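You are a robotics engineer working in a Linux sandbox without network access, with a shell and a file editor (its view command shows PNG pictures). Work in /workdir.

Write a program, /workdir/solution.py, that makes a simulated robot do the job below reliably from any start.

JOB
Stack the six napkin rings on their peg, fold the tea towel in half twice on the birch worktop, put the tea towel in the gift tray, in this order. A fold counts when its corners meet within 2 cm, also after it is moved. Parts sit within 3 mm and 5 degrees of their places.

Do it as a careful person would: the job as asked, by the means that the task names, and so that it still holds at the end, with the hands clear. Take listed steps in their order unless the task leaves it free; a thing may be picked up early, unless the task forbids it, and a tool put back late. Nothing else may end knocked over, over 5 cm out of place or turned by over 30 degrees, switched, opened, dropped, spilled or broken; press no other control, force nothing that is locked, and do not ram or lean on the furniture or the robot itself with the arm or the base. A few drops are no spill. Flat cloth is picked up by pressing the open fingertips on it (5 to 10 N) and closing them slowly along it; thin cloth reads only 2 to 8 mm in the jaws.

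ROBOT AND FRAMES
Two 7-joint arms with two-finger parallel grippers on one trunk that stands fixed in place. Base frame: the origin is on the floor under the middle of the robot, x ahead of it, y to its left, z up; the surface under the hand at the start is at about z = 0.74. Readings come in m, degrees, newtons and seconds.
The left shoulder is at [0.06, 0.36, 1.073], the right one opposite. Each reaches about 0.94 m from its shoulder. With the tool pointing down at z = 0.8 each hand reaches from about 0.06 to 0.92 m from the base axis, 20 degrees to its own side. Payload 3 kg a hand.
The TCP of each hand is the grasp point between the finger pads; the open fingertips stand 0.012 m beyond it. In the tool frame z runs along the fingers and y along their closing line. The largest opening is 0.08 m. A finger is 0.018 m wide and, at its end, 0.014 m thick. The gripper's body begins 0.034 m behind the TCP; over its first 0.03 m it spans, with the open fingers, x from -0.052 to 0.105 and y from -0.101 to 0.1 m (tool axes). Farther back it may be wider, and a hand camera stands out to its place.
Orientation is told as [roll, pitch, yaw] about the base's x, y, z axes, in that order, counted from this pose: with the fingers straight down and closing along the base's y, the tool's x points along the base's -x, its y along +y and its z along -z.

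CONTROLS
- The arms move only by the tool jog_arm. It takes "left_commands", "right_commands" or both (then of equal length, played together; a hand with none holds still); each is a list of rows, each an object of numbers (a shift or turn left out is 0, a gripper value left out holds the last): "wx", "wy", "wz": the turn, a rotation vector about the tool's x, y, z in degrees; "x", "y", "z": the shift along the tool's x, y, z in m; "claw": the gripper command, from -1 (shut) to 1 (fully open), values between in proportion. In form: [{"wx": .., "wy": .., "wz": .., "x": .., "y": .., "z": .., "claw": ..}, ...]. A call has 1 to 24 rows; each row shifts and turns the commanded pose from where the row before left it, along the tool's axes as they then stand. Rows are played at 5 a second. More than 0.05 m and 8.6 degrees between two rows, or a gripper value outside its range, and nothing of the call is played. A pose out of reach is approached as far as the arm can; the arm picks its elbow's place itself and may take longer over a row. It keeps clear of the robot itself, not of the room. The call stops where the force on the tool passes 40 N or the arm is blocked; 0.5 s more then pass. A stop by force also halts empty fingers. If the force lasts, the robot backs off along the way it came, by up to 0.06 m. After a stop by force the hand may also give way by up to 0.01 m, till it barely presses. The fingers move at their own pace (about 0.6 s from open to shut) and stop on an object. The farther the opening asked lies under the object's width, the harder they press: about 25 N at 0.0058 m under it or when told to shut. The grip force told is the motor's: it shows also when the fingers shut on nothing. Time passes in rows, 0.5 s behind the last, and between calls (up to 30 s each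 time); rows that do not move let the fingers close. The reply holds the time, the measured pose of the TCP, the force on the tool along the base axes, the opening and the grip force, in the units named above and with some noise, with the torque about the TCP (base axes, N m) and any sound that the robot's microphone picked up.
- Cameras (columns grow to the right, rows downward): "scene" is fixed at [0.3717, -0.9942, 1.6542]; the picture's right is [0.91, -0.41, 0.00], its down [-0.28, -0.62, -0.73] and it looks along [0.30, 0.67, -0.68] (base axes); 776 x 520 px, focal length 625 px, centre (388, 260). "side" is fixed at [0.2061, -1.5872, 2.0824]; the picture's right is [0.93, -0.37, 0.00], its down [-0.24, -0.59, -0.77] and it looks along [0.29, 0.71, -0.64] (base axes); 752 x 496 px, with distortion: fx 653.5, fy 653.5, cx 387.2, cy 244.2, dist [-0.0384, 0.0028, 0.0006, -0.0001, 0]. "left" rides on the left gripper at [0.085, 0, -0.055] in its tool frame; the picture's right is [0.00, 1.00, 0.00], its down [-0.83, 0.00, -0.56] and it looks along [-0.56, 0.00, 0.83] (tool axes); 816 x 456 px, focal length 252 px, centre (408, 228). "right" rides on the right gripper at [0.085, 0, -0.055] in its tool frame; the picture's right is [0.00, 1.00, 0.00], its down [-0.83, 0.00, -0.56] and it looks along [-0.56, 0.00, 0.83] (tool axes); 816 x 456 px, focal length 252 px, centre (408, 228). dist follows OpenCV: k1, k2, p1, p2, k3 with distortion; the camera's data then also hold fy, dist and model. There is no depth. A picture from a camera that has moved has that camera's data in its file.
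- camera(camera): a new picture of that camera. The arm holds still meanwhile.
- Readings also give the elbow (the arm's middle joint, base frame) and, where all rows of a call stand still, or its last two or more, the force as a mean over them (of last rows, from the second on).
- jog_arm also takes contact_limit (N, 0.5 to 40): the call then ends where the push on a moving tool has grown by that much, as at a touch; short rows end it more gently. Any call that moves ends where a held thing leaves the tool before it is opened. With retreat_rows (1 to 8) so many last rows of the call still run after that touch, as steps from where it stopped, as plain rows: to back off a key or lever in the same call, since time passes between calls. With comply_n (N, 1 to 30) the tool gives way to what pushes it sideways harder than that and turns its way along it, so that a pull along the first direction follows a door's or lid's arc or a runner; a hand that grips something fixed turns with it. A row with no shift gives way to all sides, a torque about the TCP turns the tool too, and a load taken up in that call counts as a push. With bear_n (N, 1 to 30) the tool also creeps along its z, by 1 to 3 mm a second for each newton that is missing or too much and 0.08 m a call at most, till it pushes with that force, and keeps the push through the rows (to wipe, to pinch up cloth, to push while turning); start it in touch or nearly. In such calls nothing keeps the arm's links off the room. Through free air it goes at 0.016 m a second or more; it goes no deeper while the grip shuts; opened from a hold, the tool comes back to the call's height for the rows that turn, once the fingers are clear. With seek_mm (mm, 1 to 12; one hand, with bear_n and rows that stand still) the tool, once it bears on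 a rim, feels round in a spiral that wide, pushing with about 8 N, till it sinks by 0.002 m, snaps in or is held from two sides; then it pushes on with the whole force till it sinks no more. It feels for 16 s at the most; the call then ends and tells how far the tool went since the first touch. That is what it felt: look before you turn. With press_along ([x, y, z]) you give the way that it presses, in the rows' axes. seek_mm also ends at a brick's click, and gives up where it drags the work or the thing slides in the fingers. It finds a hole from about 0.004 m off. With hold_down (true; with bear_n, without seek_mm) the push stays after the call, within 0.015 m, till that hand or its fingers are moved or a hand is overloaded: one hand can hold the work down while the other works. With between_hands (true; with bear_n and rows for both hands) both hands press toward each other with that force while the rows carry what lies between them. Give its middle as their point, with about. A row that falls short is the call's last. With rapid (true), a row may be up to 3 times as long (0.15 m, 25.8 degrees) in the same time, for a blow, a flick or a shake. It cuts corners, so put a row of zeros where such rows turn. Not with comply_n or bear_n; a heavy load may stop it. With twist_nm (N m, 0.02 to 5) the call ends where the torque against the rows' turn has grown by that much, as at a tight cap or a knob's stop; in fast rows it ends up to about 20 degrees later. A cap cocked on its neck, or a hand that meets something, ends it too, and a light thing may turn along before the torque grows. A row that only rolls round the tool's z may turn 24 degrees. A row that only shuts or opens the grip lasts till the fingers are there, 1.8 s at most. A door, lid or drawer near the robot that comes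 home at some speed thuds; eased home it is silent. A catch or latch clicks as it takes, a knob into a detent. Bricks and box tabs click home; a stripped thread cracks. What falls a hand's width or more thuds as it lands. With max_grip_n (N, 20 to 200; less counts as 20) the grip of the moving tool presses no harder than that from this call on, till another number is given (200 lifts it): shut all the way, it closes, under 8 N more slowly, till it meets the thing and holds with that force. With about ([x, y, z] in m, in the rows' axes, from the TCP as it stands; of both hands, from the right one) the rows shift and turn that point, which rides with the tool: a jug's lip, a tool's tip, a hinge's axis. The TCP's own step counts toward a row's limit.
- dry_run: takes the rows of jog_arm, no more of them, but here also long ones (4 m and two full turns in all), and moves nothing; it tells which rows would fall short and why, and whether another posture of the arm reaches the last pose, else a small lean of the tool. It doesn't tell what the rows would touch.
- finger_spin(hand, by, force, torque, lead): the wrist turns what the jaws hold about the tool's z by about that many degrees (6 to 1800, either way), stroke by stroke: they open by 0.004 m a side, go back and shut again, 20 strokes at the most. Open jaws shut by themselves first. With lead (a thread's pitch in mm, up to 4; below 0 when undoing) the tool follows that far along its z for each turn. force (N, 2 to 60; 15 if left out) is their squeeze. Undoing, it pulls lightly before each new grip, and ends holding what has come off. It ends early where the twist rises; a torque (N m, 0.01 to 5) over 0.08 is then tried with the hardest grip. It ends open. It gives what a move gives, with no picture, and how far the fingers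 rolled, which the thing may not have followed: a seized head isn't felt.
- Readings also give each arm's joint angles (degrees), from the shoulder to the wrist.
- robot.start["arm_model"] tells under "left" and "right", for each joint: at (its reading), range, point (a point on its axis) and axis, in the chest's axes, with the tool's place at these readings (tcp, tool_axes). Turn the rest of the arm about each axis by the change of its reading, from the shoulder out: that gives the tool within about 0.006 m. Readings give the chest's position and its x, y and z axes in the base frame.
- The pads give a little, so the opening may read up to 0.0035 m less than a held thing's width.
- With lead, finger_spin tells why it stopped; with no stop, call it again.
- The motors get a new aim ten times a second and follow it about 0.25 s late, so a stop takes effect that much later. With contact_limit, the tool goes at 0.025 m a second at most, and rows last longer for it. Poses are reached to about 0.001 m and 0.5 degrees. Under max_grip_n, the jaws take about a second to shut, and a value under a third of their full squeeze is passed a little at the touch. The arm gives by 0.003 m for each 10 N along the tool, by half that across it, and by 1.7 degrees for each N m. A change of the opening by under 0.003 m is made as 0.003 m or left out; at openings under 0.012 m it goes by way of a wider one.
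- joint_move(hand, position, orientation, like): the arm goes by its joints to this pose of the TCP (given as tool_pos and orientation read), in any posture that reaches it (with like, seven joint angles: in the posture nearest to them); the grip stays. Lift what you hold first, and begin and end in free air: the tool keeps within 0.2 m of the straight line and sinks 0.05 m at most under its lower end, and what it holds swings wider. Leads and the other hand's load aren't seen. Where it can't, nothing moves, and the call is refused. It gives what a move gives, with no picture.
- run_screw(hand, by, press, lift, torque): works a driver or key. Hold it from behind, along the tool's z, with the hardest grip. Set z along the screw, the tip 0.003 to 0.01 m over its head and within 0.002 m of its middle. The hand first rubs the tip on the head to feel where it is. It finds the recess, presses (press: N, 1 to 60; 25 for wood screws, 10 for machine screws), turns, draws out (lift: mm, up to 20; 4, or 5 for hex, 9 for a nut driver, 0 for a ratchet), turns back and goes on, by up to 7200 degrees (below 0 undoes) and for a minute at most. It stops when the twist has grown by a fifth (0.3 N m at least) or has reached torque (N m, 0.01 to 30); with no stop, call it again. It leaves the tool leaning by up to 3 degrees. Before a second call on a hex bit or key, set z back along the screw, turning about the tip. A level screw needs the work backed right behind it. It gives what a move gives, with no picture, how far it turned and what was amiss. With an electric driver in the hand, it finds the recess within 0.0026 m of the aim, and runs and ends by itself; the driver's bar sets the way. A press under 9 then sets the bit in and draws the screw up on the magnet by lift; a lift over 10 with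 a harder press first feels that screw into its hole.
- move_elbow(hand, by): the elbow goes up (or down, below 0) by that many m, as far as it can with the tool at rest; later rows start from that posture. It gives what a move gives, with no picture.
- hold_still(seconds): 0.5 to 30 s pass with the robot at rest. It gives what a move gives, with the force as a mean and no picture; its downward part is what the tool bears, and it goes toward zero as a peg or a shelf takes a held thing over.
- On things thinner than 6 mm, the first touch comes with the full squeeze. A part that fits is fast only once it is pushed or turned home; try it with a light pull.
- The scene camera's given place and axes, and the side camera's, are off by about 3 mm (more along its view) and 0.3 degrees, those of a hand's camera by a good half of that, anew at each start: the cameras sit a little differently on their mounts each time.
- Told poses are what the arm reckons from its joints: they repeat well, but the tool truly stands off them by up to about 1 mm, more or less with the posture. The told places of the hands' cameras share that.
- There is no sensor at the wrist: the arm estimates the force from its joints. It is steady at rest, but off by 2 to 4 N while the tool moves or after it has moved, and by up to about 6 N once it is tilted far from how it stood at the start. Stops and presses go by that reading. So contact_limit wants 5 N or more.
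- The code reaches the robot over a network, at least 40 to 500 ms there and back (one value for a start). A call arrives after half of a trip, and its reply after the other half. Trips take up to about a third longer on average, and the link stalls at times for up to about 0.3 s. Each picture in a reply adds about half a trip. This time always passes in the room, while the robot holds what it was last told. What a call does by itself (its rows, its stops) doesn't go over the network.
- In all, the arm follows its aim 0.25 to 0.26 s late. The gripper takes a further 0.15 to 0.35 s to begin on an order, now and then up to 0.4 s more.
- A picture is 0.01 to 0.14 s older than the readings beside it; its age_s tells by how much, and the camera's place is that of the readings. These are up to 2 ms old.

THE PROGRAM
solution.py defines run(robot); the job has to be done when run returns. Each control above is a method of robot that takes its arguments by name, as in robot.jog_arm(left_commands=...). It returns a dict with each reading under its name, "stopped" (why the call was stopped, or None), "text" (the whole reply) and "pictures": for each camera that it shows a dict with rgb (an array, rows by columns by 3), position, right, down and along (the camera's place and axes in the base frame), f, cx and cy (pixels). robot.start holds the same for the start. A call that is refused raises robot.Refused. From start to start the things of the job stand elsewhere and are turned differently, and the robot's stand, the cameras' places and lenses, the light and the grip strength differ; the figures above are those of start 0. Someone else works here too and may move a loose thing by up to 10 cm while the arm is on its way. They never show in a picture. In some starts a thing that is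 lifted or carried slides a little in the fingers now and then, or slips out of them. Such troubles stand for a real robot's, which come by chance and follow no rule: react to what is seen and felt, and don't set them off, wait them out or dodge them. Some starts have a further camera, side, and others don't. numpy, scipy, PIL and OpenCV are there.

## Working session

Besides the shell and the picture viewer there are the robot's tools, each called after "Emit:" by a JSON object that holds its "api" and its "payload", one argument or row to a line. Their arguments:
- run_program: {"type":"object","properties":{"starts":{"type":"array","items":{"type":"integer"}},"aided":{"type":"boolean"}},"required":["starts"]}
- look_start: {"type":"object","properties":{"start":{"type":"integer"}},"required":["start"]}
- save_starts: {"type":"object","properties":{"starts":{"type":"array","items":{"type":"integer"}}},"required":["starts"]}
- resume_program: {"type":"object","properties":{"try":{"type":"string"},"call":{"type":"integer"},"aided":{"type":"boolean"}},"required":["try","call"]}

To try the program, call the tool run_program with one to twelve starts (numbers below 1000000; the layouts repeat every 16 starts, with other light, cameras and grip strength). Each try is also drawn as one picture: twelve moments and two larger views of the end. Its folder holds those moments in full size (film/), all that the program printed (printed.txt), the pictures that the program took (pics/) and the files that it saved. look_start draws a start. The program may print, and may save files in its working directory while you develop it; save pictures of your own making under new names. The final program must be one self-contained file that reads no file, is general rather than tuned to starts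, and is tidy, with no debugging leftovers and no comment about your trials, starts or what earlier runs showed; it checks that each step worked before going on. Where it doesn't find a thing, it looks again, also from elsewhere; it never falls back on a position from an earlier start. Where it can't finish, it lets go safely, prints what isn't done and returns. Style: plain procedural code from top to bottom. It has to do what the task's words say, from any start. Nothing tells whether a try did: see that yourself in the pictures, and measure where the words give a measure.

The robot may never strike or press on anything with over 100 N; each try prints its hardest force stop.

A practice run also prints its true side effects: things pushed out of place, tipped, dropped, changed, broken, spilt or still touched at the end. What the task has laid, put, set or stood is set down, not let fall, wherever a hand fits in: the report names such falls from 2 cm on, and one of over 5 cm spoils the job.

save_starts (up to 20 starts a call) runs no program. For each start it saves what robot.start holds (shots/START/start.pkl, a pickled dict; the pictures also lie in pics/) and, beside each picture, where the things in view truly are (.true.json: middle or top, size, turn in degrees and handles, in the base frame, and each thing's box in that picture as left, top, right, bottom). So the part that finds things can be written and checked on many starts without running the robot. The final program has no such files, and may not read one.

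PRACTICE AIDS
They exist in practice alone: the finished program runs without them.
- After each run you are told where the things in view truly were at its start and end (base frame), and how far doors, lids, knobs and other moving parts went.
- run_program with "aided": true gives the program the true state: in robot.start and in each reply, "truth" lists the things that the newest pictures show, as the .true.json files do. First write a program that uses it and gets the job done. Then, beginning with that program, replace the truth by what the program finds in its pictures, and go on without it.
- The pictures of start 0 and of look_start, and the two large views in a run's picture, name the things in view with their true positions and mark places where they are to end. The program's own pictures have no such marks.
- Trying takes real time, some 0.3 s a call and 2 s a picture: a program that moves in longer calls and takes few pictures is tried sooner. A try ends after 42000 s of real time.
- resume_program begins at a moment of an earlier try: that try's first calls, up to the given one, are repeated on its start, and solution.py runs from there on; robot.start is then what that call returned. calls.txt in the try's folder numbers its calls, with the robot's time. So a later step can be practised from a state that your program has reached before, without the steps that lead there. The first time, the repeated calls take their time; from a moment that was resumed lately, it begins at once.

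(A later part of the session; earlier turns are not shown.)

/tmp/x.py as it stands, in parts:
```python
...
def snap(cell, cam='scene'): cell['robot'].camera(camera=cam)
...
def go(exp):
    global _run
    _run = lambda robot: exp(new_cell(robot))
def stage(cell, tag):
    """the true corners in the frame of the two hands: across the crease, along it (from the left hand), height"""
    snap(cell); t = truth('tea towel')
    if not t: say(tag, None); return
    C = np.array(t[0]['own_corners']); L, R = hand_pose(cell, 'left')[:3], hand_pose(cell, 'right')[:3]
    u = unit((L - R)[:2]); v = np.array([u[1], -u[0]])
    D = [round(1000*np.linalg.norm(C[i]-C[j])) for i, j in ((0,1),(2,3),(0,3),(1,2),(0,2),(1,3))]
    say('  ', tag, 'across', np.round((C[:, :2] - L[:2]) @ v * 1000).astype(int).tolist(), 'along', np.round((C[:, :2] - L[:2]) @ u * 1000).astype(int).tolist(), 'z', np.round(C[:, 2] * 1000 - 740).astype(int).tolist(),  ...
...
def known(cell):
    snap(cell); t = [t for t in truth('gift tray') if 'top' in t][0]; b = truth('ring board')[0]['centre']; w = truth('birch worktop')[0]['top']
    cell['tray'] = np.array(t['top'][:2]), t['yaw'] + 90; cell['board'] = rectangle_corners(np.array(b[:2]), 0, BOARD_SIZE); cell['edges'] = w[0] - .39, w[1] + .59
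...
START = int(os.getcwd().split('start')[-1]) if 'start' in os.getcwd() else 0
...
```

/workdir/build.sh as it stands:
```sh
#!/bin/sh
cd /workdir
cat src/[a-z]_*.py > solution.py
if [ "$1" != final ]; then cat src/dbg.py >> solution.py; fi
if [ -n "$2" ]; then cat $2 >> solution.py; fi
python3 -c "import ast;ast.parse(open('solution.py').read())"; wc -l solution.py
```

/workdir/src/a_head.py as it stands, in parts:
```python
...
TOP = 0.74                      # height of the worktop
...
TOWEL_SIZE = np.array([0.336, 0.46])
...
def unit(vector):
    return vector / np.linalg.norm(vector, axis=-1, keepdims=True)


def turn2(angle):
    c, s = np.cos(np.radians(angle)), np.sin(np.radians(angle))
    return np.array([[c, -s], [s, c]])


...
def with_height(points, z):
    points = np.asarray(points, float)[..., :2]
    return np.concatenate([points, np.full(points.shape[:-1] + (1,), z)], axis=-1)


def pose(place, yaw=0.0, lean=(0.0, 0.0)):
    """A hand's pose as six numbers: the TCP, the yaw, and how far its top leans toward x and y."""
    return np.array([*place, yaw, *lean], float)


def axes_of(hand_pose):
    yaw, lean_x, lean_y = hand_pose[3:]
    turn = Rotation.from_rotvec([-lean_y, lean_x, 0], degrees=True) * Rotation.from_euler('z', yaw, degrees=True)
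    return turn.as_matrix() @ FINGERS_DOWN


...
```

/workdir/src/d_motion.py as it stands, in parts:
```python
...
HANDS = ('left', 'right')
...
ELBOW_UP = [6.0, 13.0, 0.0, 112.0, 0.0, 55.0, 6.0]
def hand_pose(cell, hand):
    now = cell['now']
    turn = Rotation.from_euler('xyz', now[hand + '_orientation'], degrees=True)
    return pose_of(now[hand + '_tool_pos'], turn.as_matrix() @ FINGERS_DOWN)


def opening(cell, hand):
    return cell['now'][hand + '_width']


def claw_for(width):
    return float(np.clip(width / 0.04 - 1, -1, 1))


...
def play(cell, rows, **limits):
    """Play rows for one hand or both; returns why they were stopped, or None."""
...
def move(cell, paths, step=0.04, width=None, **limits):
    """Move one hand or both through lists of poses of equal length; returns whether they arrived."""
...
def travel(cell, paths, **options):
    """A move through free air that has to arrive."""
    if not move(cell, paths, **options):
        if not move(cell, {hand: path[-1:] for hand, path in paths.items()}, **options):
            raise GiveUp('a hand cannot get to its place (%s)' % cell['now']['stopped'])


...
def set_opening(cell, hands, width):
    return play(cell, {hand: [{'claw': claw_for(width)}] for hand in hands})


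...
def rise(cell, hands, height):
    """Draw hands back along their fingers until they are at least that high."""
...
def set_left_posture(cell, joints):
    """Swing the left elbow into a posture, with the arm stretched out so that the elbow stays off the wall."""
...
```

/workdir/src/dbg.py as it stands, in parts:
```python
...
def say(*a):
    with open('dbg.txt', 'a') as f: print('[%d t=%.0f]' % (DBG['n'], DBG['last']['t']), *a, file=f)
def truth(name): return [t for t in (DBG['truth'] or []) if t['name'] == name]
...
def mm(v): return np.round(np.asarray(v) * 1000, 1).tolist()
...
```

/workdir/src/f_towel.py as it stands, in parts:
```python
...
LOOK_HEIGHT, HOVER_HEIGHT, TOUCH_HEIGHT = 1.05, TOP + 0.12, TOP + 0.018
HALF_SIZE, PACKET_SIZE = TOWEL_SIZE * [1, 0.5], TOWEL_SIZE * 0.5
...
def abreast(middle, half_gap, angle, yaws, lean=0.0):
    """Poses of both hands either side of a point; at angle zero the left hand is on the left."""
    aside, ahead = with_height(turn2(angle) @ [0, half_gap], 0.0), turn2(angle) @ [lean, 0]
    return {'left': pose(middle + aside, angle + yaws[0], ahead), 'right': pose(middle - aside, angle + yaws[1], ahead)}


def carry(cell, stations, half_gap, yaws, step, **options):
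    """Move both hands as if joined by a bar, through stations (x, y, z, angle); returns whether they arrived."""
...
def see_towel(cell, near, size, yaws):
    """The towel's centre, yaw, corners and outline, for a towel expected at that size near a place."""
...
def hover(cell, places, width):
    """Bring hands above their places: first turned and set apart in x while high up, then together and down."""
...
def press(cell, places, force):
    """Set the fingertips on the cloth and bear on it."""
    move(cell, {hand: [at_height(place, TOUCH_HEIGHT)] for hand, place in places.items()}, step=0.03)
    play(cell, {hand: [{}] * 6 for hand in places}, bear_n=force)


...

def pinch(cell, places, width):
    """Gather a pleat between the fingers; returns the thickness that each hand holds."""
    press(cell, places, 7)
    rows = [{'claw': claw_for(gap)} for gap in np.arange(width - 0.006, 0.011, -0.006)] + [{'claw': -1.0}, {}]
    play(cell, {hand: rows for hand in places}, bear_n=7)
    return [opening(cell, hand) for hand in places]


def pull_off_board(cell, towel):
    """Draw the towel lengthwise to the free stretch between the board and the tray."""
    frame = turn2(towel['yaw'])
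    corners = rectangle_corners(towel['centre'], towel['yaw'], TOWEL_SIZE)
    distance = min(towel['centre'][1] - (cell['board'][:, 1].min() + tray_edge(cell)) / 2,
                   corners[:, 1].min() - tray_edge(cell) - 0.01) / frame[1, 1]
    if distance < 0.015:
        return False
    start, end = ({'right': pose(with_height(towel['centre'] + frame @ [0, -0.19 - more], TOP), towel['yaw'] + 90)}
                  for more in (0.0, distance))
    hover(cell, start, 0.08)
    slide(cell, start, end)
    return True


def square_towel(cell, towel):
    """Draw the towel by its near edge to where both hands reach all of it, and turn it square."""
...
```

View /workdir/view/a.png

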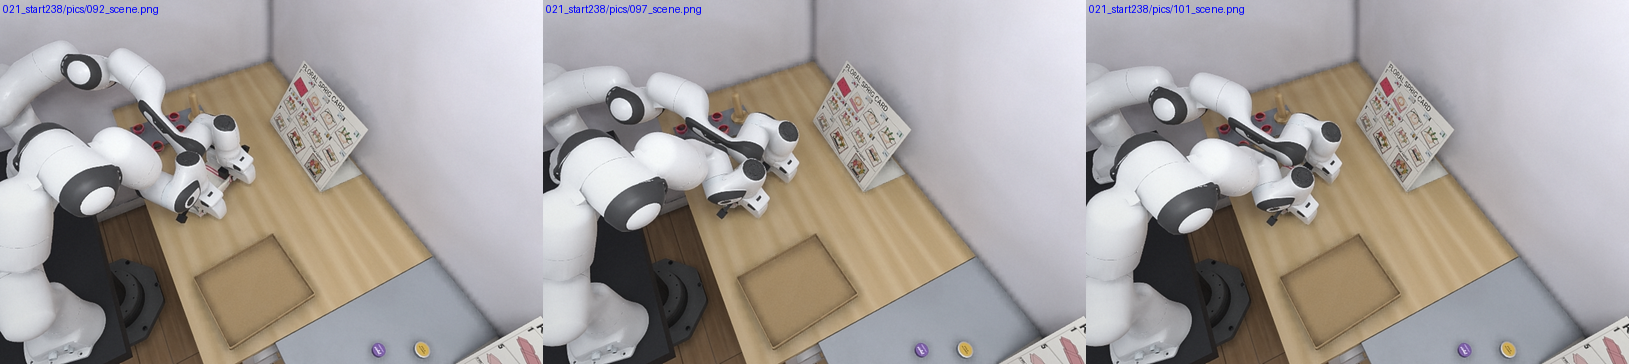

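```bash
cd /workdir; python3 - <<'E'
s=open('src/f_towel.py').read()
a=s.index('def pinch('); b=s.index('def pull_off_board')
s=s[:a]+'''def pinch(cell, places, force):
    """Gather a pleat between the fingers; returns the thickness that each hand holds."""
    press(cell, places, force)
    for _ in range(4):
        gaps = np.arange(max(opening(cell, hand) for hand in places) - 0.006, 0.011, -0.006)
        rows = [{'claw': claw_for(gap)} for gap in gaps] + [{'claw': -1.0}, {}]
        if not play(cell, {hand: rows for hand in places}, bear_n=force):
            break
    return [opening(cell, hand) for hand in places]


'''+s[b:]
open('src/f_towel.py','w').write(s)
E
cat > exp/x6.py <<'E'
def rel(cell, tag, heading, cam='scene'):
    """corner offsets about their mean: backward (longer is +) and toward the left-hand side"""
    snap(cell, cam); t = truth('tea towel')
    if not t: say(tag, None); return
    C = np.array(t[0]['own_corners']); q = (C[:, :2] - C[:, :2].mean(0)) @ turn2(heading) * 1000
    D = [round(1000*np.linalg.norm(C[i]-C[j])) for i, j in ((0,1),(2,3),(0,3),(1,2),(0,2),(1,3))]
    say('REL', tag, 'long', np.round(-q[:, 0]).astype(int).tolist(), 'side', np.round(q[:, 1]).astype(int).tolist(), 'z', np.round(C[:, 2] * 1000 - 740).astype(int).tolist(), 'd', D, 'top', round(t[0]['top_z'] * 1000 - 740), 'w', mm([opening(cell, h) for h in HANDS]))
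def pairs(cell, tag):
    snap(cell); t = truth('tea towel')[0]; C = np.array(t['own_corners'])
    say('PAIR', tag, 'c0-c3', mm(C[0, :2] - C[3, :2]), 'c1-c2', mm(C[1, :2] - C[2, :2]), 'top', round(t['top_z'] * 1000 - 740))
def flat(cell):
    known(cell); set_left_posture(cell, ELBOW_UP)
    towel = see_towel(cell, np.array([0.64, 0.08]), TOWEL_SIZE, range(-45, 46, 3))
    if pull_off_board(cell, towel):
        towel = see_towel(cell, towel['centre'] - [0, 0.07], TOWEL_SIZE, range(-45, 46, 3))
    return see_towel(cell, square_towel(cell, towel), TOWEL_SIZE, range(-45, 46, 3))
def fold1(cell, towel, off, w, half, lay, iron):
    corners = towel['corners']; Y = (90., 90.)
    lengthwise = unit(corners[2] + corners[3] - corners[0] - corners[1])
    angle = np.degrees(np.arctan2(*lengthwise[::-1])) - 180
    middle = with_height(corners.mean(axis=0) + off * lengthwise, TOP)
    places = abreast(middle, half, angle, Y)
    hover(cell, places, w); pinch(cell, places, 7); stage(cell, 'pinch1')
    x, y = middle[:2]; X = .535
    carry(cell, [(x, y, TOP + 0.014, angle), (x, y, 0.99, angle)], half, Y, 0.018); stage(cell, 'hang1')
    way = [[(.205, .99), (.165, .965), (-.075, .767)], [(.205, .98), (.11, .945), (0, .86), (-.06, .79), (-.075, .767)], [(.205, .97), (.05, .82), (0, .775), (-.075, .765)]][lay]
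    carry(cell, [(x, y, 0.99, angle)] + [(X, a, z, -90) for a, z in way], half, Y, 0.012); pairs(cell, 'laid')
    set_opening(cell, HANDS, 0.02)
    carry(cell, [(X, -.075, .767, -90), (X, -.105, .767, -90)], half, Y, 0.012); pairs(cell, 'flop')
    if iron:
        press(cell, abreast(np.array([X, -.108, TOP]), half, -90, Y), 5); pairs(cell, 'iron')
        if iron == 2:
            rise(cell, HANDS, .78)
            pl = abreast(np.array([X, -.108, TOP]), .085, -90, (90., 90.))
            pl['right'][3] = 0; 
    rise(cell, HANDS, .8)
    return np.array([X, .02])
def fold2(cell, towel, force, hl, hr, spread):
    corners = towel['corners']; Y = (-90., 90.)
    across = unit(corners[2] - corners[3]); angle = np.degrees(np.arctan2(*across[::-1]))
    half = (.228 - hl - hr) / 2
    middle = (corners[2] + corners[3]) / 2 + turn2(angle) @ [0, -hl - half]
    places = abreast(with_height(middle, TOP), half, angle, Y)
    hover(cell, places, .08); pinch(cell, places, force); stage(cell, 'pinch2')
    A = -60; end = np.array([0.58, -0.10]); half += spread
    def st(back, z): return (*(end - back * turn2(A)[:, 0]), z, A)
    carry(cell, [(*middle, TOP + .014, angle), (*middle, .92, angle)], half, Y, .015); stage(cell, 'hang2')
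    carry(cell, [(*middle, .92, angle), st(.27, .92), st(.15, .88), st(.04, .80), st(0, .765)], half, Y, .013); rel(cell, 'laid', A); snap(cell, 'left')
    set_opening(cell, HANDS, 0.03)
    carry(cell, [st(0, .765), st(-.035, .77), st(-.035, .8)], half, Y, .015); rel(cell, 'free', A)
    return np.array(st(0.06, 0.0)[:2])
def transfer(cell, packet, rear, w, anchor):
    corners = packet['corners']
    heading = np.degrees(np.arctan2(*(corners[2] + corners[3] - corners[0] - corners[1])[::-1])) - 90
    d = turn2(heading)[:, 0]; front = ((packet['outline'] - corners.mean(0)) @ d)
    side = (packet['outline'] - corners.mean(0)) @ turn2(heading)[:, 1]
    front = np.median(front[(abs(side) < .02) & (front > 0)]); say('front', round(front, 4), 'heading', round(heading))
    start = corners.mean(axis=0) + (front - rear + w / 2) * d
    centre, last_heading = cell['tray'][0], cell['tray'][1] - 90
    ahead = turn2(last_heading)[:, 0]
    place = {'right': pose(with_height(start, TOP), heading + 90)}
    hover(cell, place, w)
    if anchor:
        press(cell, place, 9); snap(cell, 'right')
        s = -np.sign(axes_of(place['right'])[:2, 1] @ d)
        rows = []
        for g in np.arange(w - .006, .009, -.006): rows += [{'y': float(s * .003)}, {'claw': claw_for(g)}]
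        play(cell, {'right': rows + [{'claw': -1.0}, {}]}, bear_n=9)
        if opening(cell, 'right') > .014 or cell['now']['stopped']: play(cell, {'right': [{'claw': -1.0}, {}]}, bear_n=9)
        start = hand_pose(cell, 'right')[:2]
    else: pinch(cell, place, 9)
    snap(cell, 'right'); rel(cell, 'gripped', heading)
    path = [pose(with_height(start, 0.83), heading + 90)]
    path += [pose(with_height(centre + way * ahead, z), last_heading + 90) for way, z in ((-0.14, 0.83), (-0.05, 0.83), (0.055, 0.775))]
    move(cell, {'right': path[:1]}, step=0.01); rel(cell, 'lifted', heading)
    move(cell, {'right': path[1:]}, step=0.01); rel(cell, 'in', last_heading, 'right')
    set_opening(cell, ['right'], 0.03)
    move(cell, {'right': [pose(with_height(centre + 0.065 * ahead, z), last_heading + 90) for z in (0.785, 0.86)]}, step=0.01)
    travel(cell, {'right': [pose(with_height(cell['tray'][0] - [.0, 0], .95))]}, width=.08); rel(cell, 'end', last_heading, 'right')
def exp(cell):
    k = (START - 298) // 16 * 2 + (START % 16 == 14)
    f1 = [(0, .04, .143, 0, 1), (0, .04, .143, 1, 1), (0, .04, .143, 2, 1), (0, .04, .138, 0, 1), (0, .044, .143, 1, 1), (-.003, .04, .143, 0, 1),
          (0, .036, .143, 1, 1), (.003, .04, .143, 2, 0), (0, .04, .138, 1, 0), (0, .044, .143, 2, 0), (-.003, .04, .143, 1, 0), (0, .036, .143, 0, 0)][k]
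    f2 = [(10, .025, .027, 0), (10, .025, .027, .002), (10, .018, .04, 0), (10, .035, .018, 0)][k % 4]
    t = [(.058, .06, 0), (.052, .07, 1), (.028, .045, 1)][k % 3]
    say('CFG', f1, f2, t)
    towel = see_towel(cell, fold1(cell, flat(cell), *f1), HALF_SIZE, range(-45, 46, 3))
    packet = see_towel(cell, fold2(cell, towel, *f2), PACKET_SIZE, range(-105, -14, 3))
    travel(cell, {'left': [pose((0.55, 0.25, LOOK_HEIGHT))]})
    transfer(cell, packet, *t)
go(exp)
E
sed -i 's/wrap(.pinch., lambda r, cell, places, width: say.*$//' src/dbg.py
cat exp/h.py exp/x6.py > /tmp/x.py; ./build.sh dbg /tmp/x.py
```

```text
1208 solution.py
```

Emit:
{"api": "run_program", "payload": {
  "starts": [298,302,314,318,330,334,346,350,362,366,378,382],
  "aided": true
}}

```text
start 298: the program ran to its end; ended at 155 s after 82 calls; force stops 0; side effects: none; picture: runs/022_start298/film.png
truly, at the start (base frame, m): napkin ring middle [0.302, 0.423, 0.758], turned 164.0 degrees; napkin ring middle [0.28, 0.53, 0.754], turned 173.0 degrees; napkin ring middle [0.397, 0.393, 0.758], turned -40.0 degrees; napkin ring middle [0.404, 0.497, 0.758], turned -60.0 degrees; napkin ring middle [0.469, 0.359, 0.754], turned -175.0 degrees; napkin ring middle [0.483, 0.531, 0.758], turned 170.0 degrees; tea towel middle [0.664, 0.173, 0.741], its own corners [[0.82, 0.418, 0.741], [0.485, 0.395, 0.752], [0.512, -0.063, 0.741], [0.845, -0.042, 0.747]], 100% lying open; birch worktop top [0.648, 0.09, 0.74], turned -90.0 degrees; gift tray top [0.5, -0.345, 0.744], turned -96.0 degrees; wooden peg middle [0.57, 0.455, 0.818], turned -90.0 degrees; ring board middle [0.453, 0.455, 0.744], turned -90.0 degrees; card leaflet middle [0.942, 0.09, 0.873], turned -90.0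 degrees
truly, at the end (base frame, m): napkin ring middle [0.302, 0.423, 0.758], turned 164.0 degrees; napkin ring middle [0.28, 0.53, 0.754], turned 173.0 degrees; napkin ring middle [0.397, 0.393, 0.758], turned -40.0 degrees; napkin ring middle [0.404, 0.497, 0.758], turned -60.0 degrees; napkin ring middle [0.469, 0.359, 0.754], turned -174.0 degrees; napkin ring middle [0.483, 0.531, 0.758], turned 170.0 degrees; tea towel middle [0.496, -0.353, 0.75], its own corners [[0.626, -0.293, 0.745], [0.61, -0.279, 0.747], [0.597, -0.264, 0.746], [0.587, -0.263, 0.745]], 26% lying open; birch worktop top [0.648, 0.09, 0.74], turned -90.0 degrees; gift tray top [0.5, -0.345, 0.744], turned -96.0 degrees; gift tray middle [0.5, -0.345, 0.752], turned -96.0 degrees; wooden peg middle [0.57, 0.455, 0.818], turned -90.0 degrees; ring board middle [0.453, 0.455, 0.744], turned -90.0 degrees; ink pot middle [0.703, -0.665, 0.75], turned -90.0 degrees
truly, parts that move: pink box inner wall turns from 90 (shut) to 0 (open) degrees: 0 at the start, 0 to 0 on the way, 0 at the end; pink box wall top turns from 90 (shut) to 0 (open) degrees: -0 at the start, -0 to -0 on the way, -0 at the end; pink box front wall turns from 90 (shut) to 0 (open) degrees: -0 at the start, -0 to -0 on the way, -0 at the end

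start 302: the program ran to its end; ended at 179 s after 84 calls; force stops 0; side effects: none; picture: runs/022_start302/film.png
truly, at the start (base frame, m): napkin ring middle [0.381, 0.271, 0.755], turned 112.0 degrees; napkin ring middle [0.426, 0.347, 0.758], turned 160.0 degrees; napkin ring middle [0.469, 0.216, 0.755], turned 92.0 degrees; napkin ring middle [0.504, 0.347, 0.758], turned -60.0 degrees; napkin ring middle [0.581, 0.263, 0.759], turned 9.0 degrees; napkin ring middle [0.582, 0.347, 0.758], turned 80.0 degrees; tea towel middle [0.667, 0.009, 0.741], its own corners [[0.864, 0.223, 0.741], [0.53, 0.259, 0.75], [0.476, -0.197, 0.741], [0.81, -0.235, 0.741]], 100% lying open; birch worktop top [0.748, -0.06, 0.74], turned -90.0 degrees; gift tray top [0.567, -0.487, 0.744], turned -85.0 degrees; ring board middle [0.553, 0.305, 0.744], turned -90.0 degrees; wooden peg middle [0.67, 0.305, 0.818], turned -90.0 degrees; gift tray middle [0.567, -0.487, 0.752], turned -85.0 degrees
truly, at the end (base frame, m): napkin ring middle [0.381, 0.271, 0.755], turned 112.0 degrees; napkin ring middle [0.426, 0.347, 0.758], turned 160.0 degrees; napkin ring middle [0.469, 0.216, 0.755], turned 92.0 degrees; napkin ring middle [0.504, 0.347, 0.758], turned -60.0 degrees; napkin ring middle [0.582, 0.262, 0.758], turned 10.0 degrees; napkin ring middle [0.582, 0.347, 0.758], turned 80.0 degrees; tea towel middle [0.57, -0.484, 0.75], its own corners [[0.682, -0.392, 0.745], [0.665, -0.403, 0.75], [0.654, -0.391, 0.749], [0.652, -0.387, 0.747]], 26% lying open; birch worktop top [0.748, -0.06, 0.74], turned -90.0 degrees; gift tray top [0.567, -0.487, 0.744], turned -85.0 degrees; gift tray middle [0.567, -0.487, 0.752], turned -85.0 degrees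; wooden peg middle [0.67, 0.305, 0.818], turned -90.0 degrees; ring board middle [0.553, 0.305, 0.744], turned -90.0 degrees
truly, parts that move: pink box inner wall turns from 90 (shut) to 0 (open) degrees: 0 at the start, 0 to 0 on the way, 0 at the end; pink box right front ear turns from 90 (shut) to 0 (open) degrees: -0 at the start, -0 to -0 on the way, -0 at the end; pink box wall top turns from 90 (shut) to 0 (open) degrees: -0 at the start, -0 to -0 on the way, -0 at the end

start 314: the program ran to its end; ended at 150 s after 83 calls; force stops 0; side effects: none; picture: runs/022_start314/film.png
truly, at the start (base frame, m): napkin ring middle [0.302, 0.423, 0.758], turned 164.0 degrees; napkin ring middle [0.28, 0.53, 0.754], turned 173.0 degrees; napkin ring middle [0.397, 0.393, 0.758], turned -40.0 degrees; napkin ring middle [0.404, 0.497, 0.758], turned -60.0 degrees; napkin ring middle [0.469, 0.359, 0.754], turned -175.0 degrees; napkin ring middle [0.483, 0.531, 0.758], turned 170.0 degrees; tea towel middle [0.664, 0.173, 0.741], its own corners [[0.82, 0.418, 0.741], [0.485, 0.395, 0.752], [0.512, -0.063, 0.741], [0.845, -0.042, 0.747]], 100% lying open; birch worktop top [0.648, 0.09, 0.74], turned -90.0 degrees; gift tray top [0.5, -0.345, 0.744], turned -96.0 degrees; wooden peg middle [0.57, 0.455, 0.818], turned -90.0 degrees; ring board middle [0.453, 0.455, 0.744], turned -90.0 degrees; card leaflet middle [0.942, 0.09, 0.873], turned -90.0 degrees
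truly, at the end (base frame, m): napkin ring middle [0.302, 0.423, 0.758], turned 164.0 degrees; napkin ring middle [0.28, 0.53, 0.754], turned 173.0 degrees; napkin ring middle [0.397, 0.393, 0.758], turned -40.0 degrees; napkin ring middle [0.404, 0.497, 0.758], turned -60.0 degrees; napkin ring middle [0.469, 0.359, 0.754], turned -174.0 degrees; napkin ring middle [0.483, 0.531, 0.758], turned 170.0 degrees; tea towel middle [0.509, -0.329, 0.748], its own corners [[0.633, -0.274, 0.745], [0.647, -0.296, 0.745], [0.636, -0.278, 0.745], [0.597, -0.27, 0.748]], 27% lying open; birch worktop top [0.648, 0.09, 0.74], turned -90.0 degrees; gift tray top [0.5, -0.345, 0.744], turned -96.0 degrees; gift tray middle [0.5, -0.345, 0.752], turned -96.0 degrees; wooden peg middle [0.57, 0.455, 0.818], turned -90.0 degrees; ring board middle [0.453, 0.455, 0.744], turned -90.0 degrees; ink pot middle [0.703, -0.665, 0.75], turned -90.0 degrees
truly, parts that move: pink box inner wall turns from 90 (shut) to 0 (open) degrees: 0 at the start, 0 to 0 on the way, 0 at the end; pink box wall top turns from 90 (shut) to 0 (open) degrees: -0 at the start, -0 to -0 on the way, -0 at the end; pink box right front ear turns from 90 (shut) to 0 (open) degrees: -0 at the start, -0 to -0 on the way, -0 at the end

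start 318: the program ran to its end; ended at 166 s after 86 calls; force stops 0; side effects: none; picture: runs/022_start318/film.png
truly, at the start (base frame, m): napkin ring middle [0.381, 0.271, 0.755], turned 112.0 degrees; napkin ring middle [0.426, 0.347, 0.758], turned 160.0 degrees; napkin ring middle [0.469, 0.216, 0.755], turned 92.0 degrees; napkin ring middle [0.504, 0.347, 0.758], turned -60.0 degrees; napkin ring middle [0.581, 0.263, 0.759], turned 9.0 degrees; napkin ring middle [0.582, 0.347, 0.758], turned 80.0 degrees; tea towel middle [0.667, 0.009, 0.741], its own corners [[0.864, 0.223, 0.741], [0.53, 0.259, 0.75], [0.476, -0.197, 0.741], [0.81, -0.235, 0.741]], 100% lying open; birch worktop top [0.748, -0.06, 0.74], turned -90.0 degrees; gift tray top [0.567, -0.487, 0.744], turned -85.0 degrees; wooden peg middle [0.67, 0.305, 0.818], turned -90.0 degrees; ring board middle [0.553, 0.305, 0.744], turned -90.0 degrees
truly, at the end (base frame, m): napkin ring middle [0.381, 0.271, 0.755], turned 112.0 degrees; napkin ring middle [0.426, 0.347, 0.758], turned 160.0 degrees; napkin ring middle [0.469, 0.216, 0.755], turned 92.0 degrees; napkin ring middle [0.504, 0.347, 0.758], turned -60.0 degrees; napkin ring middle [0.582, 0.262, 0.758], turned 10.0 degrees; napkin ring middle [0.582, 0.347, 0.758], turned 80.0 degrees; tea towel middle [0.573, -0.497, 0.756], its own corners [[0.605, -0.487, 0.746], [0.691, -0.389, 0.745], [0.675, -0.384, 0.745], [0.604, -0.487, 0.749]], 27% lying open; birch worktop top [0.748, -0.06, 0.74], turned -90.0 degrees; gift tray top [0.567, -0.487, 0.744], turned -85.0 degrees; gift tray middle [0.567, -0.487, 0.752], turned -85.0 degrees; wooden peg middle [0.67, 0.305, 0.818], turned -90.0 degrees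; ring board middle [0.553, 0.305, 0.744], turned -90.0 degrees
truly, parts that move: pink box inner wall turns from 90 (shut) to 0 (open) degrees: 0 at the start, 0 to 0 on the way, 0 at the end; pink box right front ear turns from 90 (shut) to 0 (open) degrees: -0 at the start, -0 to -0 on the way, -0 at the end; pink box wall top turns from 90 (shut) to 0 (open) degrees: -0 at the start, -0 to -0 on the way, -0 at the end

start 330: the program ran to its end; ended at 155 s after 83 calls; force stops 0; side effects: none; picture: runs/022_start330/film.png
truly, at the start (base frame, m): napkin ring middle [0.302, 0.423, 0.758], turned 164.0 degrees; napkin ring middle [0.28, 0.531, 0.754], turned 173.0 degrees; napkin ring middle [0.397, 0.393, 0.758], turned -40.0 degrees; napkin ring middle [0.404, 0.497, 0.758], turned -60.0 degrees; napkin ring middle [0.469, 0.359, 0.754], turned -175.0 degrees; napkin ring middle [0.483, 0.531, 0.758], turned 170.0 degrees; tea towel middle [0.664, 0.173, 0.741], its own corners [[0.82, 0.418, 0.741], [0.484, 0.395, 0.752], [0.512, -0.063, 0.741], [0.845, -0.041, 0.747]], 100% lying open; birch worktop top [0.648, 0.09, 0.74], turned -90.0 degrees; gift tray top [0.5, -0.344, 0.744], turned -96.0 degrees; wooden peg middle [0.57, 0.455, 0.818], turned -90.0 degrees; ring board middle [0.453, 0.455, 0.744], turned -90.0 degrees
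truly, at the end (base frame, m): napkin ring middle [0.302, 0.423, 0.758], turned 164.0 degrees; napkin ring middle [0.28, 0.531, 0.754], turned 173.0 degrees; napkin ring middle [0.397, 0.393, 0.758], turned -40.0 degrees; napkin ring middle [0.404, 0.497, 0.758], turned -60.0 degrees; napkin ring middle [0.469, 0.359, 0.754], turned -174.0 degrees; napkin ring middle [0.483, 0.531, 0.758], turned 170.0 degrees; tea towel middle [0.495, -0.346, 0.75], its own corners [[0.612, -0.269, 0.745], [0.608, -0.276, 0.751], [0.595, -0.263, 0.749], [0.584, -0.284, 0.748]], 25% lying open; birch worktop top [0.648, 0.09, 0.74], turned -90.0 degrees; gift tray top [0.5, -0.344, 0.744], turned -96.0 degrees; gift tray middle [0.5, -0.344, 0.752], turned -96.0 degrees; wooden peg middle [0.57, 0.455, 0.818], turned -90.0 degrees; ring board middle [0.453, 0.455, 0.744], turned -90.0 degrees; ink pot middle [0.703, -0.665, 0.75], turned -90.0 degrees
truly, parts that move: pink box inner wall turns from 90 (shut) to 0 (open) degrees: 0 at the start, 0 to 0 on the way, 0 at the end; pink box wall top turns from 90 (shut) to 0 (open) degrees: -0 at the start, -0 to -0 on the way, -0 at the end; pink box right front ear turns from 90 (shut) to 0 (open) degrees: -0 at the start, -0 to -0 on the way, -0 at the end

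start 334: the program ran to its end; ended at 157 s after 84 calls; force stops 0; side effects: none; picture: runs/022_start334/film.png
truly, at the start (base frame, m): napkin ring middle [0.381, 0.271, 0.755], turned 112.0 degrees; napkin ring middle [0.426, 0.347, 0.758], turned 160.0 degrees; napkin ring middle [0.469, 0.216, 0.755], turned 92.0 degrees; napkin ring middle [0.504, 0.347, 0.758], turned -60.0 degrees; napkin ring middle [0.581, 0.263, 0.759], turned 9.0 degrees; napkin ring middle [0.582, 0.347, 0.758], turned 80.0 degrees; tea towel middle [0.667, 0.009, 0.741], its own corners [[0.864, 0.223, 0.741], [0.53, 0.259, 0.75], [0.476, -0.197, 0.741], [0.81, -0.235, 0.741]], 100% lying open; birch worktop top [0.748, -0.06, 0.74], turned -90.0 degrees; gift tray top [0.567, -0.487, 0.744], turned -85.0 degrees; ring board middle [0.553, 0.305, 0.744], turned -90.0 degrees; wooden peg middle [0.67, 0.305, 0.818], turned -90.0 degrees
truly, at the end (base frame, m): napkin ring middle [0.381, 0.271, 0.755], turned 112.0 degrees; napkin ring middle [0.426, 0.347, 0.758], turned 160.0 degrees; napkin ring middle [0.469, 0.216, 0.755], turned 92.0 degrees; napkin ring middle [0.504, 0.347, 0.758], turned -60.0 degrees; napkin ring middle [0.582, 0.262, 0.758], turned 10.0 degrees; napkin ring middle [0.582, 0.347, 0.758], turned 80.0 degrees; tea towel middle [0.558, -0.067, 0.744], its own corners [[0.618, 0.052, 0.741], [0.612, 0.063, 0.742], [0.601, 0.067, 0.741], [0.592, 0.056, 0.741]], 28% lying open; birch worktop top [0.748, -0.06, 0.74], turned -90.0 degrees; gift tray top [0.567, -0.487, 0.744], turned -85.0 degrees; gift tray middle [0.567, -0.487, 0.752], turned -85.0 degrees; wooden peg middle [0.67, 0.305, 0.818], turned -90.0 degrees; ring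 board middle [0.553, 0.305, 0.744], turned -90.0 degrees
truly, parts that move: pink box inner wall turns from 90 (shut) to 0 (open) degrees: 0 at the start, 0 to 0 on the way, 0 at the end; pink box right front ear turns from 90 (shut) to 0 (open) degrees: -0 at the start, -0 to -0 on the way, -0 at the end; pink box wall top turns from 90 (shut) to 0 (open) degrees: -0 at the start, -0 to -0 on the way, -0 at the end

start 346: the program ran to its end; ended at 169 s after 82 calls; force stops 0; side effects: none; picture: runs/022_start346/film.png
truly, at the start (base frame, m): napkin ring middle [0.302, 0.423, 0.758], turned 164.0 degrees; napkin ring middle [0.28, 0.53, 0.754], turned 173.0 degrees; napkin ring middle [0.397, 0.393, 0.758], turned -40.0 degrees; napkin ring middle [0.404, 0.497, 0.758], turned -60.0 degrees; napkin ring middle [0.469, 0.359, 0.754], turned -175.0 degrees; napkin ring middle [0.483, 0.531, 0.758], turned 170.0 degrees; tea towel middle [0.664, 0.173, 0.741], its own corners [[0.82, 0.418, 0.741], [0.485, 0.395, 0.752], [0.512, -0.063, 0.741], [0.845, -0.042, 0.747]], 100% lying open; birch worktop top [0.648, 0.09, 0.74], turned -90.0 degrees; gift tray top [0.5, -0.345, 0.744], turned -96.0 degrees; ring board middle [0.453, 0.455, 0.744], turned -90.0 degrees; wooden peg middle [0.57, 0.455, 0.818], turned -90.0 degrees
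truly, at the end (base frame, m): napkin ring middle [0.302, 0.423, 0.758], turned 164.0 degrees; napkin ring middle [0.28, 0.53, 0.754], turned 173.0 degrees; napkin ring middle [0.397, 0.393, 0.758], turned -40.0 degrees; napkin ring middle [0.404, 0.497, 0.758], turned -60.0 degrees; napkin ring middle [0.469, 0.359, 0.754], turned -174.0 degrees; napkin ring middle [0.483, 0.531, 0.758], turned 170.0 degrees; tea towel middle [0.496, -0.347, 0.749], its own corners [[0.609, -0.271, 0.745], [0.618, -0.287, 0.748], [0.611, -0.271, 0.748], [0.601, -0.265, 0.747]], 26% lying open; birch worktop top [0.648, 0.09, 0.74], turned -90.0 degrees; gift tray top [0.5, -0.345, 0.744], turned -96.0 degrees; gift tray middle [0.5, -0.345, 0.752], turned -96.0 degrees; wooden peg middle [0.57, 0.455, 0.818], turned -90.0 degrees; ring board middle [0.453, 0.455, 0.744], turned -90.0 degrees; ink pot middle [0.703, -0.665, 0.75], turned -90.0 degrees
truly, parts that move: pink box inner wall turns from 90 (shut) to 0 (open) degrees: 0 at the start, 0 to 0 on the way, 0 at the end; pink box wall top turns from 90 (shut) to 0 (open) degrees: -0 at the start, -0 to -0 on the way, -0 at the end; pink box right front ear turns from 90 (shut) to 0 (open) degrees: -0 at the start, -0 to -0 on the way, -0 at the end

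start 350: the program ran to its end; ended at 153 s after 81 calls; force stops 0; side effects: none; picture: runs/022_start350/film.png
truly, at the start (base frame, m): napkin ring middle [0.381, 0.271, 0.755], turned 112.0 degrees; napkin ring middle [0.426, 0.347, 0.758], turned 160.0 degrees; napkin ring middle [0.469, 0.216, 0.755], turned 92.0 degrees; napkin ring middle [0.504, 0.347, 0.758], turned -60.0 degrees; napkin ring middle [0.581, 0.263, 0.759], turned 9.0 degrees; napkin ring middle [0.582, 0.347, 0.758], turned 80.0 degrees; tea towel middle [0.667, 0.009, 0.741], its own corners [[0.864, 0.223, 0.741], [0.53, 0.259, 0.75], [0.476, -0.197, 0.741], [0.81, -0.235, 0.741]], 100% lying open; birch worktop top [0.748, -0.06, 0.74], turned -90.0 degrees; gift tray top [0.567, -0.487, 0.744], turned -85.0 degrees; wooden peg middle [0.67, 0.305, 0.818], turned -90.0 degrees; ring board middle [0.553, 0.305, 0.744], turned -90.0 degrees
truly, at the end (base frame, m): napkin ring middle [0.381, 0.271, 0.755], turned 112.0 degrees; napkin ring middle [0.426, 0.347, 0.758], turned 160.0 degrees; napkin ring middle [0.469, 0.216, 0.755], turned 92.0 degrees; napkin ring middle [0.504, 0.347, 0.758], turned -60.0 degrees; napkin ring middle [0.582, 0.262, 0.758], turned 10.0 degrees; napkin ring middle [0.582, 0.347, 0.758], turned 80.0 degrees; tea towel middle [0.57, -0.499, 0.749], its own corners [[0.68, -0.42, 0.745], [0.675, -0.405, 0.745], [0.639, -0.4, 0.745], [0.613, -0.426, 0.748]], 27% lying open; birch worktop top [0.748, -0.06, 0.74], turned -90.0 degrees; gift tray top [0.567, -0.487, 0.744], turned -85.0 degrees; gift tray middle [0.567, -0.487, 0.752], turned -85.0 degrees; wooden peg middle [0.67, 0.305, 0.818], turned -90.0 degrees; ring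 board middle [0.553, 0.305, 0.744], turned -90.0 degrees
truly, parts that move: pink box inner wall turns from 90 (shut) to 0 (open) degrees: 0 at the start, 0 to 0 on the way, 0 at the end; pink box right front ear turns from 90 (shut) to 0 (open) degrees: -0 at the start, -0 to -0 on the way, -0 at the end; pink box wall top turns from 90 (shut) to 0 (open) degrees: -0 at the start, -0 to -0 on the way, -0 at the end

start 362: the program ran to its end; ended at 154 s after 80 calls; force stops 0; side effects: none; picture: runs/022_start362/film.png
truly, at the start (base frame, m): napkin ring middle [0.302, 0.423, 0.758], turned 164.0 degrees; napkin ring middle [0.28, 0.531, 0.754], turned 173.0 degrees; napkin ring middle [0.397, 0.393, 0.758], turned -40.0 degrees; napkin ring middle [0.404, 0.497, 0.758], turned -60.0 degrees; napkin ring middle [0.469, 0.359, 0.754], turned -175.0 degrees; napkin ring middle [0.483, 0.531, 0.758], turned 170.0 degrees; tea towel middle [0.664, 0.173, 0.741], its own corners [[0.82, 0.418, 0.741], [0.484, 0.395, 0.752], [0.512, -0.063, 0.741], [0.845, -0.041, 0.747]], 100% lying open; birch worktop top [0.648, 0.09, 0.74], turned -90.0 degrees; gift tray top [0.5, -0.344, 0.744], turned -96.0 degrees; wooden peg middle [0.57, 0.455, 0.818], turned -90.0 degrees; ring board middle [0.453, 0.455, 0.744], turned -90.0 degrees
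truly, at the end (base frame, m): napkin ring middle [0.302, 0.423, 0.758], turned 164.0 degrees; napkin ring middle [0.28, 0.531, 0.754], turned 173.0 degrees; napkin ring middle [0.397, 0.393, 0.758], turned -40.0 degrees; napkin ring middle [0.404, 0.497, 0.758], turned -60.0 degrees; napkin ring middle [0.469, 0.359, 0.754], turned -174.0 degrees; napkin ring middle [0.483, 0.531, 0.758], turned 170.0 degrees; tea towel middle [0.493, -0.332, 0.749], its own corners [[0.608, -0.255, 0.745], [0.604, -0.263, 0.75], [0.601, -0.25, 0.749], [0.598, -0.247, 0.749]], 26% lying open; birch worktop top [0.648, 0.09, 0.74], turned -90.0 degrees; gift tray top [0.5, -0.344, 0.744], turned -96.0 degrees; gift tray middle [0.5, -0.344, 0.752], turned -96.0 degrees; wooden peg middle [0.57, 0.455, 0.818], turned -90.0 degrees; ring board middle [0.453, 0.455, 0.744], turned -90.0 degrees; ink pot middle [0.703, -0.665, 0.75], turned -90.0 degrees
truly, parts that move: pink box inner wall turns from 90 (shut) to 0 (open) degrees: 0 at the start, 0 to 0 on the way, 0 at the end; pink box wall top turns from 90 (shut) to 0 (open) degrees: -0 at the start, -0 to -0 on the way, -0 at the end; pink box right front ear turns from 90 (shut) to 0 (open) degrees: -0 at the start, -0 to -0 on the way, -0 at the end

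start 366: the program ran to its end; ended at 166 s after 80 calls; force stops 0; side effects: none; picture: runs/022_start366/film.png
truly, at the start (base frame, m): napkin ring middle [0.381, 0.271, 0.755], turned 112.0 degrees; napkin ring middle [0.426, 0.347, 0.758], turned 160.0 degrees; napkin ring middle [0.469, 0.216, 0.755], turned 92.0 degrees; napkin ring middle [0.504, 0.347, 0.758], turned -60.0 degrees; napkin ring middle [0.581, 0.263, 0.759], turned 9.0 degrees; napkin ring middle [0.582, 0.347, 0.758], turned 80.0 degrees; tea towel middle [0.667, 0.009, 0.741], its own corners [[0.864, 0.223, 0.741], [0.53, 0.259, 0.75], [0.476, -0.197, 0.741], [0.81, -0.235, 0.741]], 100% lying open; birch worktop top [0.748, -0.06, 0.74], turned -90.0 degrees; gift tray top [0.567, -0.487, 0.744], turned -85.0 degrees; wooden peg middle [0.67, 0.305, 0.818], turned -90.0 degrees; ring board middle [0.553, 0.305, 0.744], turned -90.0 degrees; gift tray middle [0.567, -0.487, 0.752], turned -85.0 degrees
truly, at the end (base frame, m): napkin ring middle [0.381, 0.271, 0.755], turned 112.0 degrees; napkin ring middle [0.426, 0.347, 0.758], turned 160.0 degrees; napkin ring middle [0.469, 0.216, 0.755], turned 92.0 degrees; napkin ring middle [0.504, 0.347, 0.758], turned -60.0 degrees; napkin ring middle [0.582, 0.262, 0.758], turned 10.0 degrees; napkin ring middle [0.582, 0.347, 0.758], turned 80.0 degrees; tea towel middle [0.564, -0.486, 0.749], its own corners [[0.691, -0.397, 0.745], [0.683, -0.411, 0.747], [0.642, -0.396, 0.747], [0.65, -0.403, 0.747]], 26% lying open; birch worktop top [0.748, -0.06, 0.74], turned -90.0 degrees; gift tray top [0.567, -0.487, 0.744], turned -85.0 degrees; gift tray middle [0.567, -0.487, 0.752], turned -85.0 degrees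; wooden peg middle [0.67, 0.305, 0.818], turned -90.0 degrees; ring board middle [0.553, 0.305, 0.744], turned -90.0 degrees
truly, parts that move: pink box inner wall turns from 90 (shut) to 0 (open) degrees: 0 at the start, 0 to 0 on the way, 0 at the end; pink box right front ear turns from 90 (shut) to 0 (open) degrees: -0 at the start, -0 to -0 on the way, -0 at the end; pink box wall top turns from 90 (shut) to 0 (open) degrees: -0 at the start, -0 to -0 on the way, -0 at the end

start 378: the program ran to its end; ended at 157 s after 80 calls; force stops 0; side effects: none; picture: runs/022_start378/film.png
truly, at the start (base frame, m): napkin ring middle [0.302, 0.423, 0.758], turned 164.0 degrees; napkin ring middle [0.28, 0.531, 0.754], turned 173.0 degrees; napkin ring middle [0.397, 0.393, 0.758], turned -40.0 degrees; napkin ring middle [0.404, 0.497, 0.758], turned -60.0 degrees; napkin ring middle [0.469, 0.359, 0.754], turned -175.0 degrees; napkin ring middle [0.483, 0.531, 0.758], turned 170.0 degrees; tea towel middle [0.664, 0.173, 0.741], its own corners [[0.82, 0.418, 0.741], [0.484, 0.395, 0.752], [0.512, -0.063, 0.741], [0.845, -0.041, 0.747]], 100% lying open; birch worktop top [0.648, 0.09, 0.74], turned -90.0 degrees; gift tray top [0.5, -0.344, 0.744], turned -96.0 degrees; wooden peg middle [0.57, 0.455, 0.818], turned -90.0 degrees; ring board middle [0.453, 0.455, 0.744], turned -90.0 degrees
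truly, at the end (base frame, m): napkin ring middle [0.302, 0.423, 0.758], turned 164.0 degrees; napkin ring middle [0.28, 0.531, 0.754], turned 173.0 degrees; napkin ring middle [0.397, 0.393, 0.758], turned -40.0 degrees; napkin ring middle [0.404, 0.497, 0.758], turned -60.0 degrees; napkin ring middle [0.469, 0.359, 0.754], turned -174.0 degrees; napkin ring middle [0.483, 0.531, 0.758], turned 170.0 degrees; tea towel middle [0.498, -0.349, 0.751], its own corners [[0.619, -0.288, 0.745], [0.618, -0.289, 0.75], [0.611, -0.275, 0.746], [0.604, -0.288, 0.747]], 25% lying open; birch worktop top [0.648, 0.09, 0.74], turned -90.0 degrees; gift tray top [0.5, -0.344, 0.744], turned -96.0 degrees; gift tray middle [0.5, -0.344, 0.752], turned -96.0 degrees; wooden peg middle [0.57, 0.455, 0.818], turned -90.0 degrees; ring board middle [0.453, 0.455, 0.744], turned -90.0 degrees; ink pot middle [0.703, -0.665, 0.75], turned -90.0 degrees
truly, parts that move: pink box inner wall turns from 90 (shut) to 0 (open) degrees: 0 at the start, 0 to 0 on the way, 0 at the end; pink box wall top turns from 90 (shut) to 0 (open) degrees: -0 at the start, -0 to -0 on the way, -0 at the end; pink box right front ear turns from 90 (shut) to 0 (open) degrees: -0 at the start, -0 to -0 on the way, -0 at the end

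start 382: the program ran to its end; ended at 170 s after 81 calls; force stops 0; side effects: none; picture: runs/022_start382/film.png
truly, at the start (base frame, m): napkin ring middle [0.381, 0.271, 0.755], turned 112.0 degrees; napkin ring middle [0.426, 0.347, 0.758], turned 160.0 degrees; napkin ring middle [0.469, 0.216, 0.755], turned 92.0 degrees; napkin ring middle [0.504, 0.347, 0.758], turned -60.0 degrees; napkin ring middle [0.581, 0.263, 0.759], turned 9.0 degrees; napkin ring middle [0.582, 0.347, 0.758], turned 80.0 degrees; tea towel middle [0.667, 0.009, 0.741], its own corners [[0.865, 0.223, 0.741], [0.53, 0.259, 0.75], [0.476, -0.197, 0.741], [0.81, -0.235, 0.741]], 100% lying open; birch worktop top [0.748, -0.06, 0.74], turned -90.0 degrees; gift tray top [0.567, -0.487, 0.744], turned -85.0 degrees; wooden peg middle [0.67, 0.305, 0.818], turned -90.0 degrees; ring board middle [0.553, 0.305, 0.744], turned -90.0 degrees
truly, at the end (base frame, m): napkin ring middle [0.381, 0.271, 0.755], turned 112.0 degrees; napkin ring middle [0.426, 0.347, 0.758], turned 160.0 degrees; napkin ring middle [0.469, 0.216, 0.755], turned 92.0 degrees; napkin ring middle [0.504, 0.347, 0.758], turned -60.0 degrees; napkin ring middle [0.582, 0.262, 0.758], turned 10.0 degrees; napkin ring middle [0.582, 0.347, 0.758], turned 80.0 degrees; tea towel middle [0.57, -0.462, 0.749], its own corners [[0.674, -0.377, 0.745], [0.68, -0.384, 0.747], [0.674, -0.368, 0.746], [0.658, -0.366, 0.747]], 27% lying open; birch worktop top [0.748, -0.06, 0.74], turned -90.0 degrees; gift tray top [0.567, -0.487, 0.744], turned -85.0 degrees; gift tray middle [0.567, -0.487, 0.752], turned -85.0 degrees; wooden peg middle [0.67, 0.305, 0.818], turned -90.0 degrees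; ring board middle [0.553, 0.305, 0.744], turned -90.0 degrees
truly, parts that move: pink box inner wall turns from 90 (shut) to 0 (open) degrees: 0 at the start, 0 to 0 on the way, 0 at the end; pink box right front ear turns from 90 (shut) to 0 (open) degrees: -0 at the start, -0 to -0 on the way, -0 at the end; pink box wall top turns from 90 (shut) to 0 (open) degrees: -0 at the start, -0 to -0 on the way, -0 at the end
```

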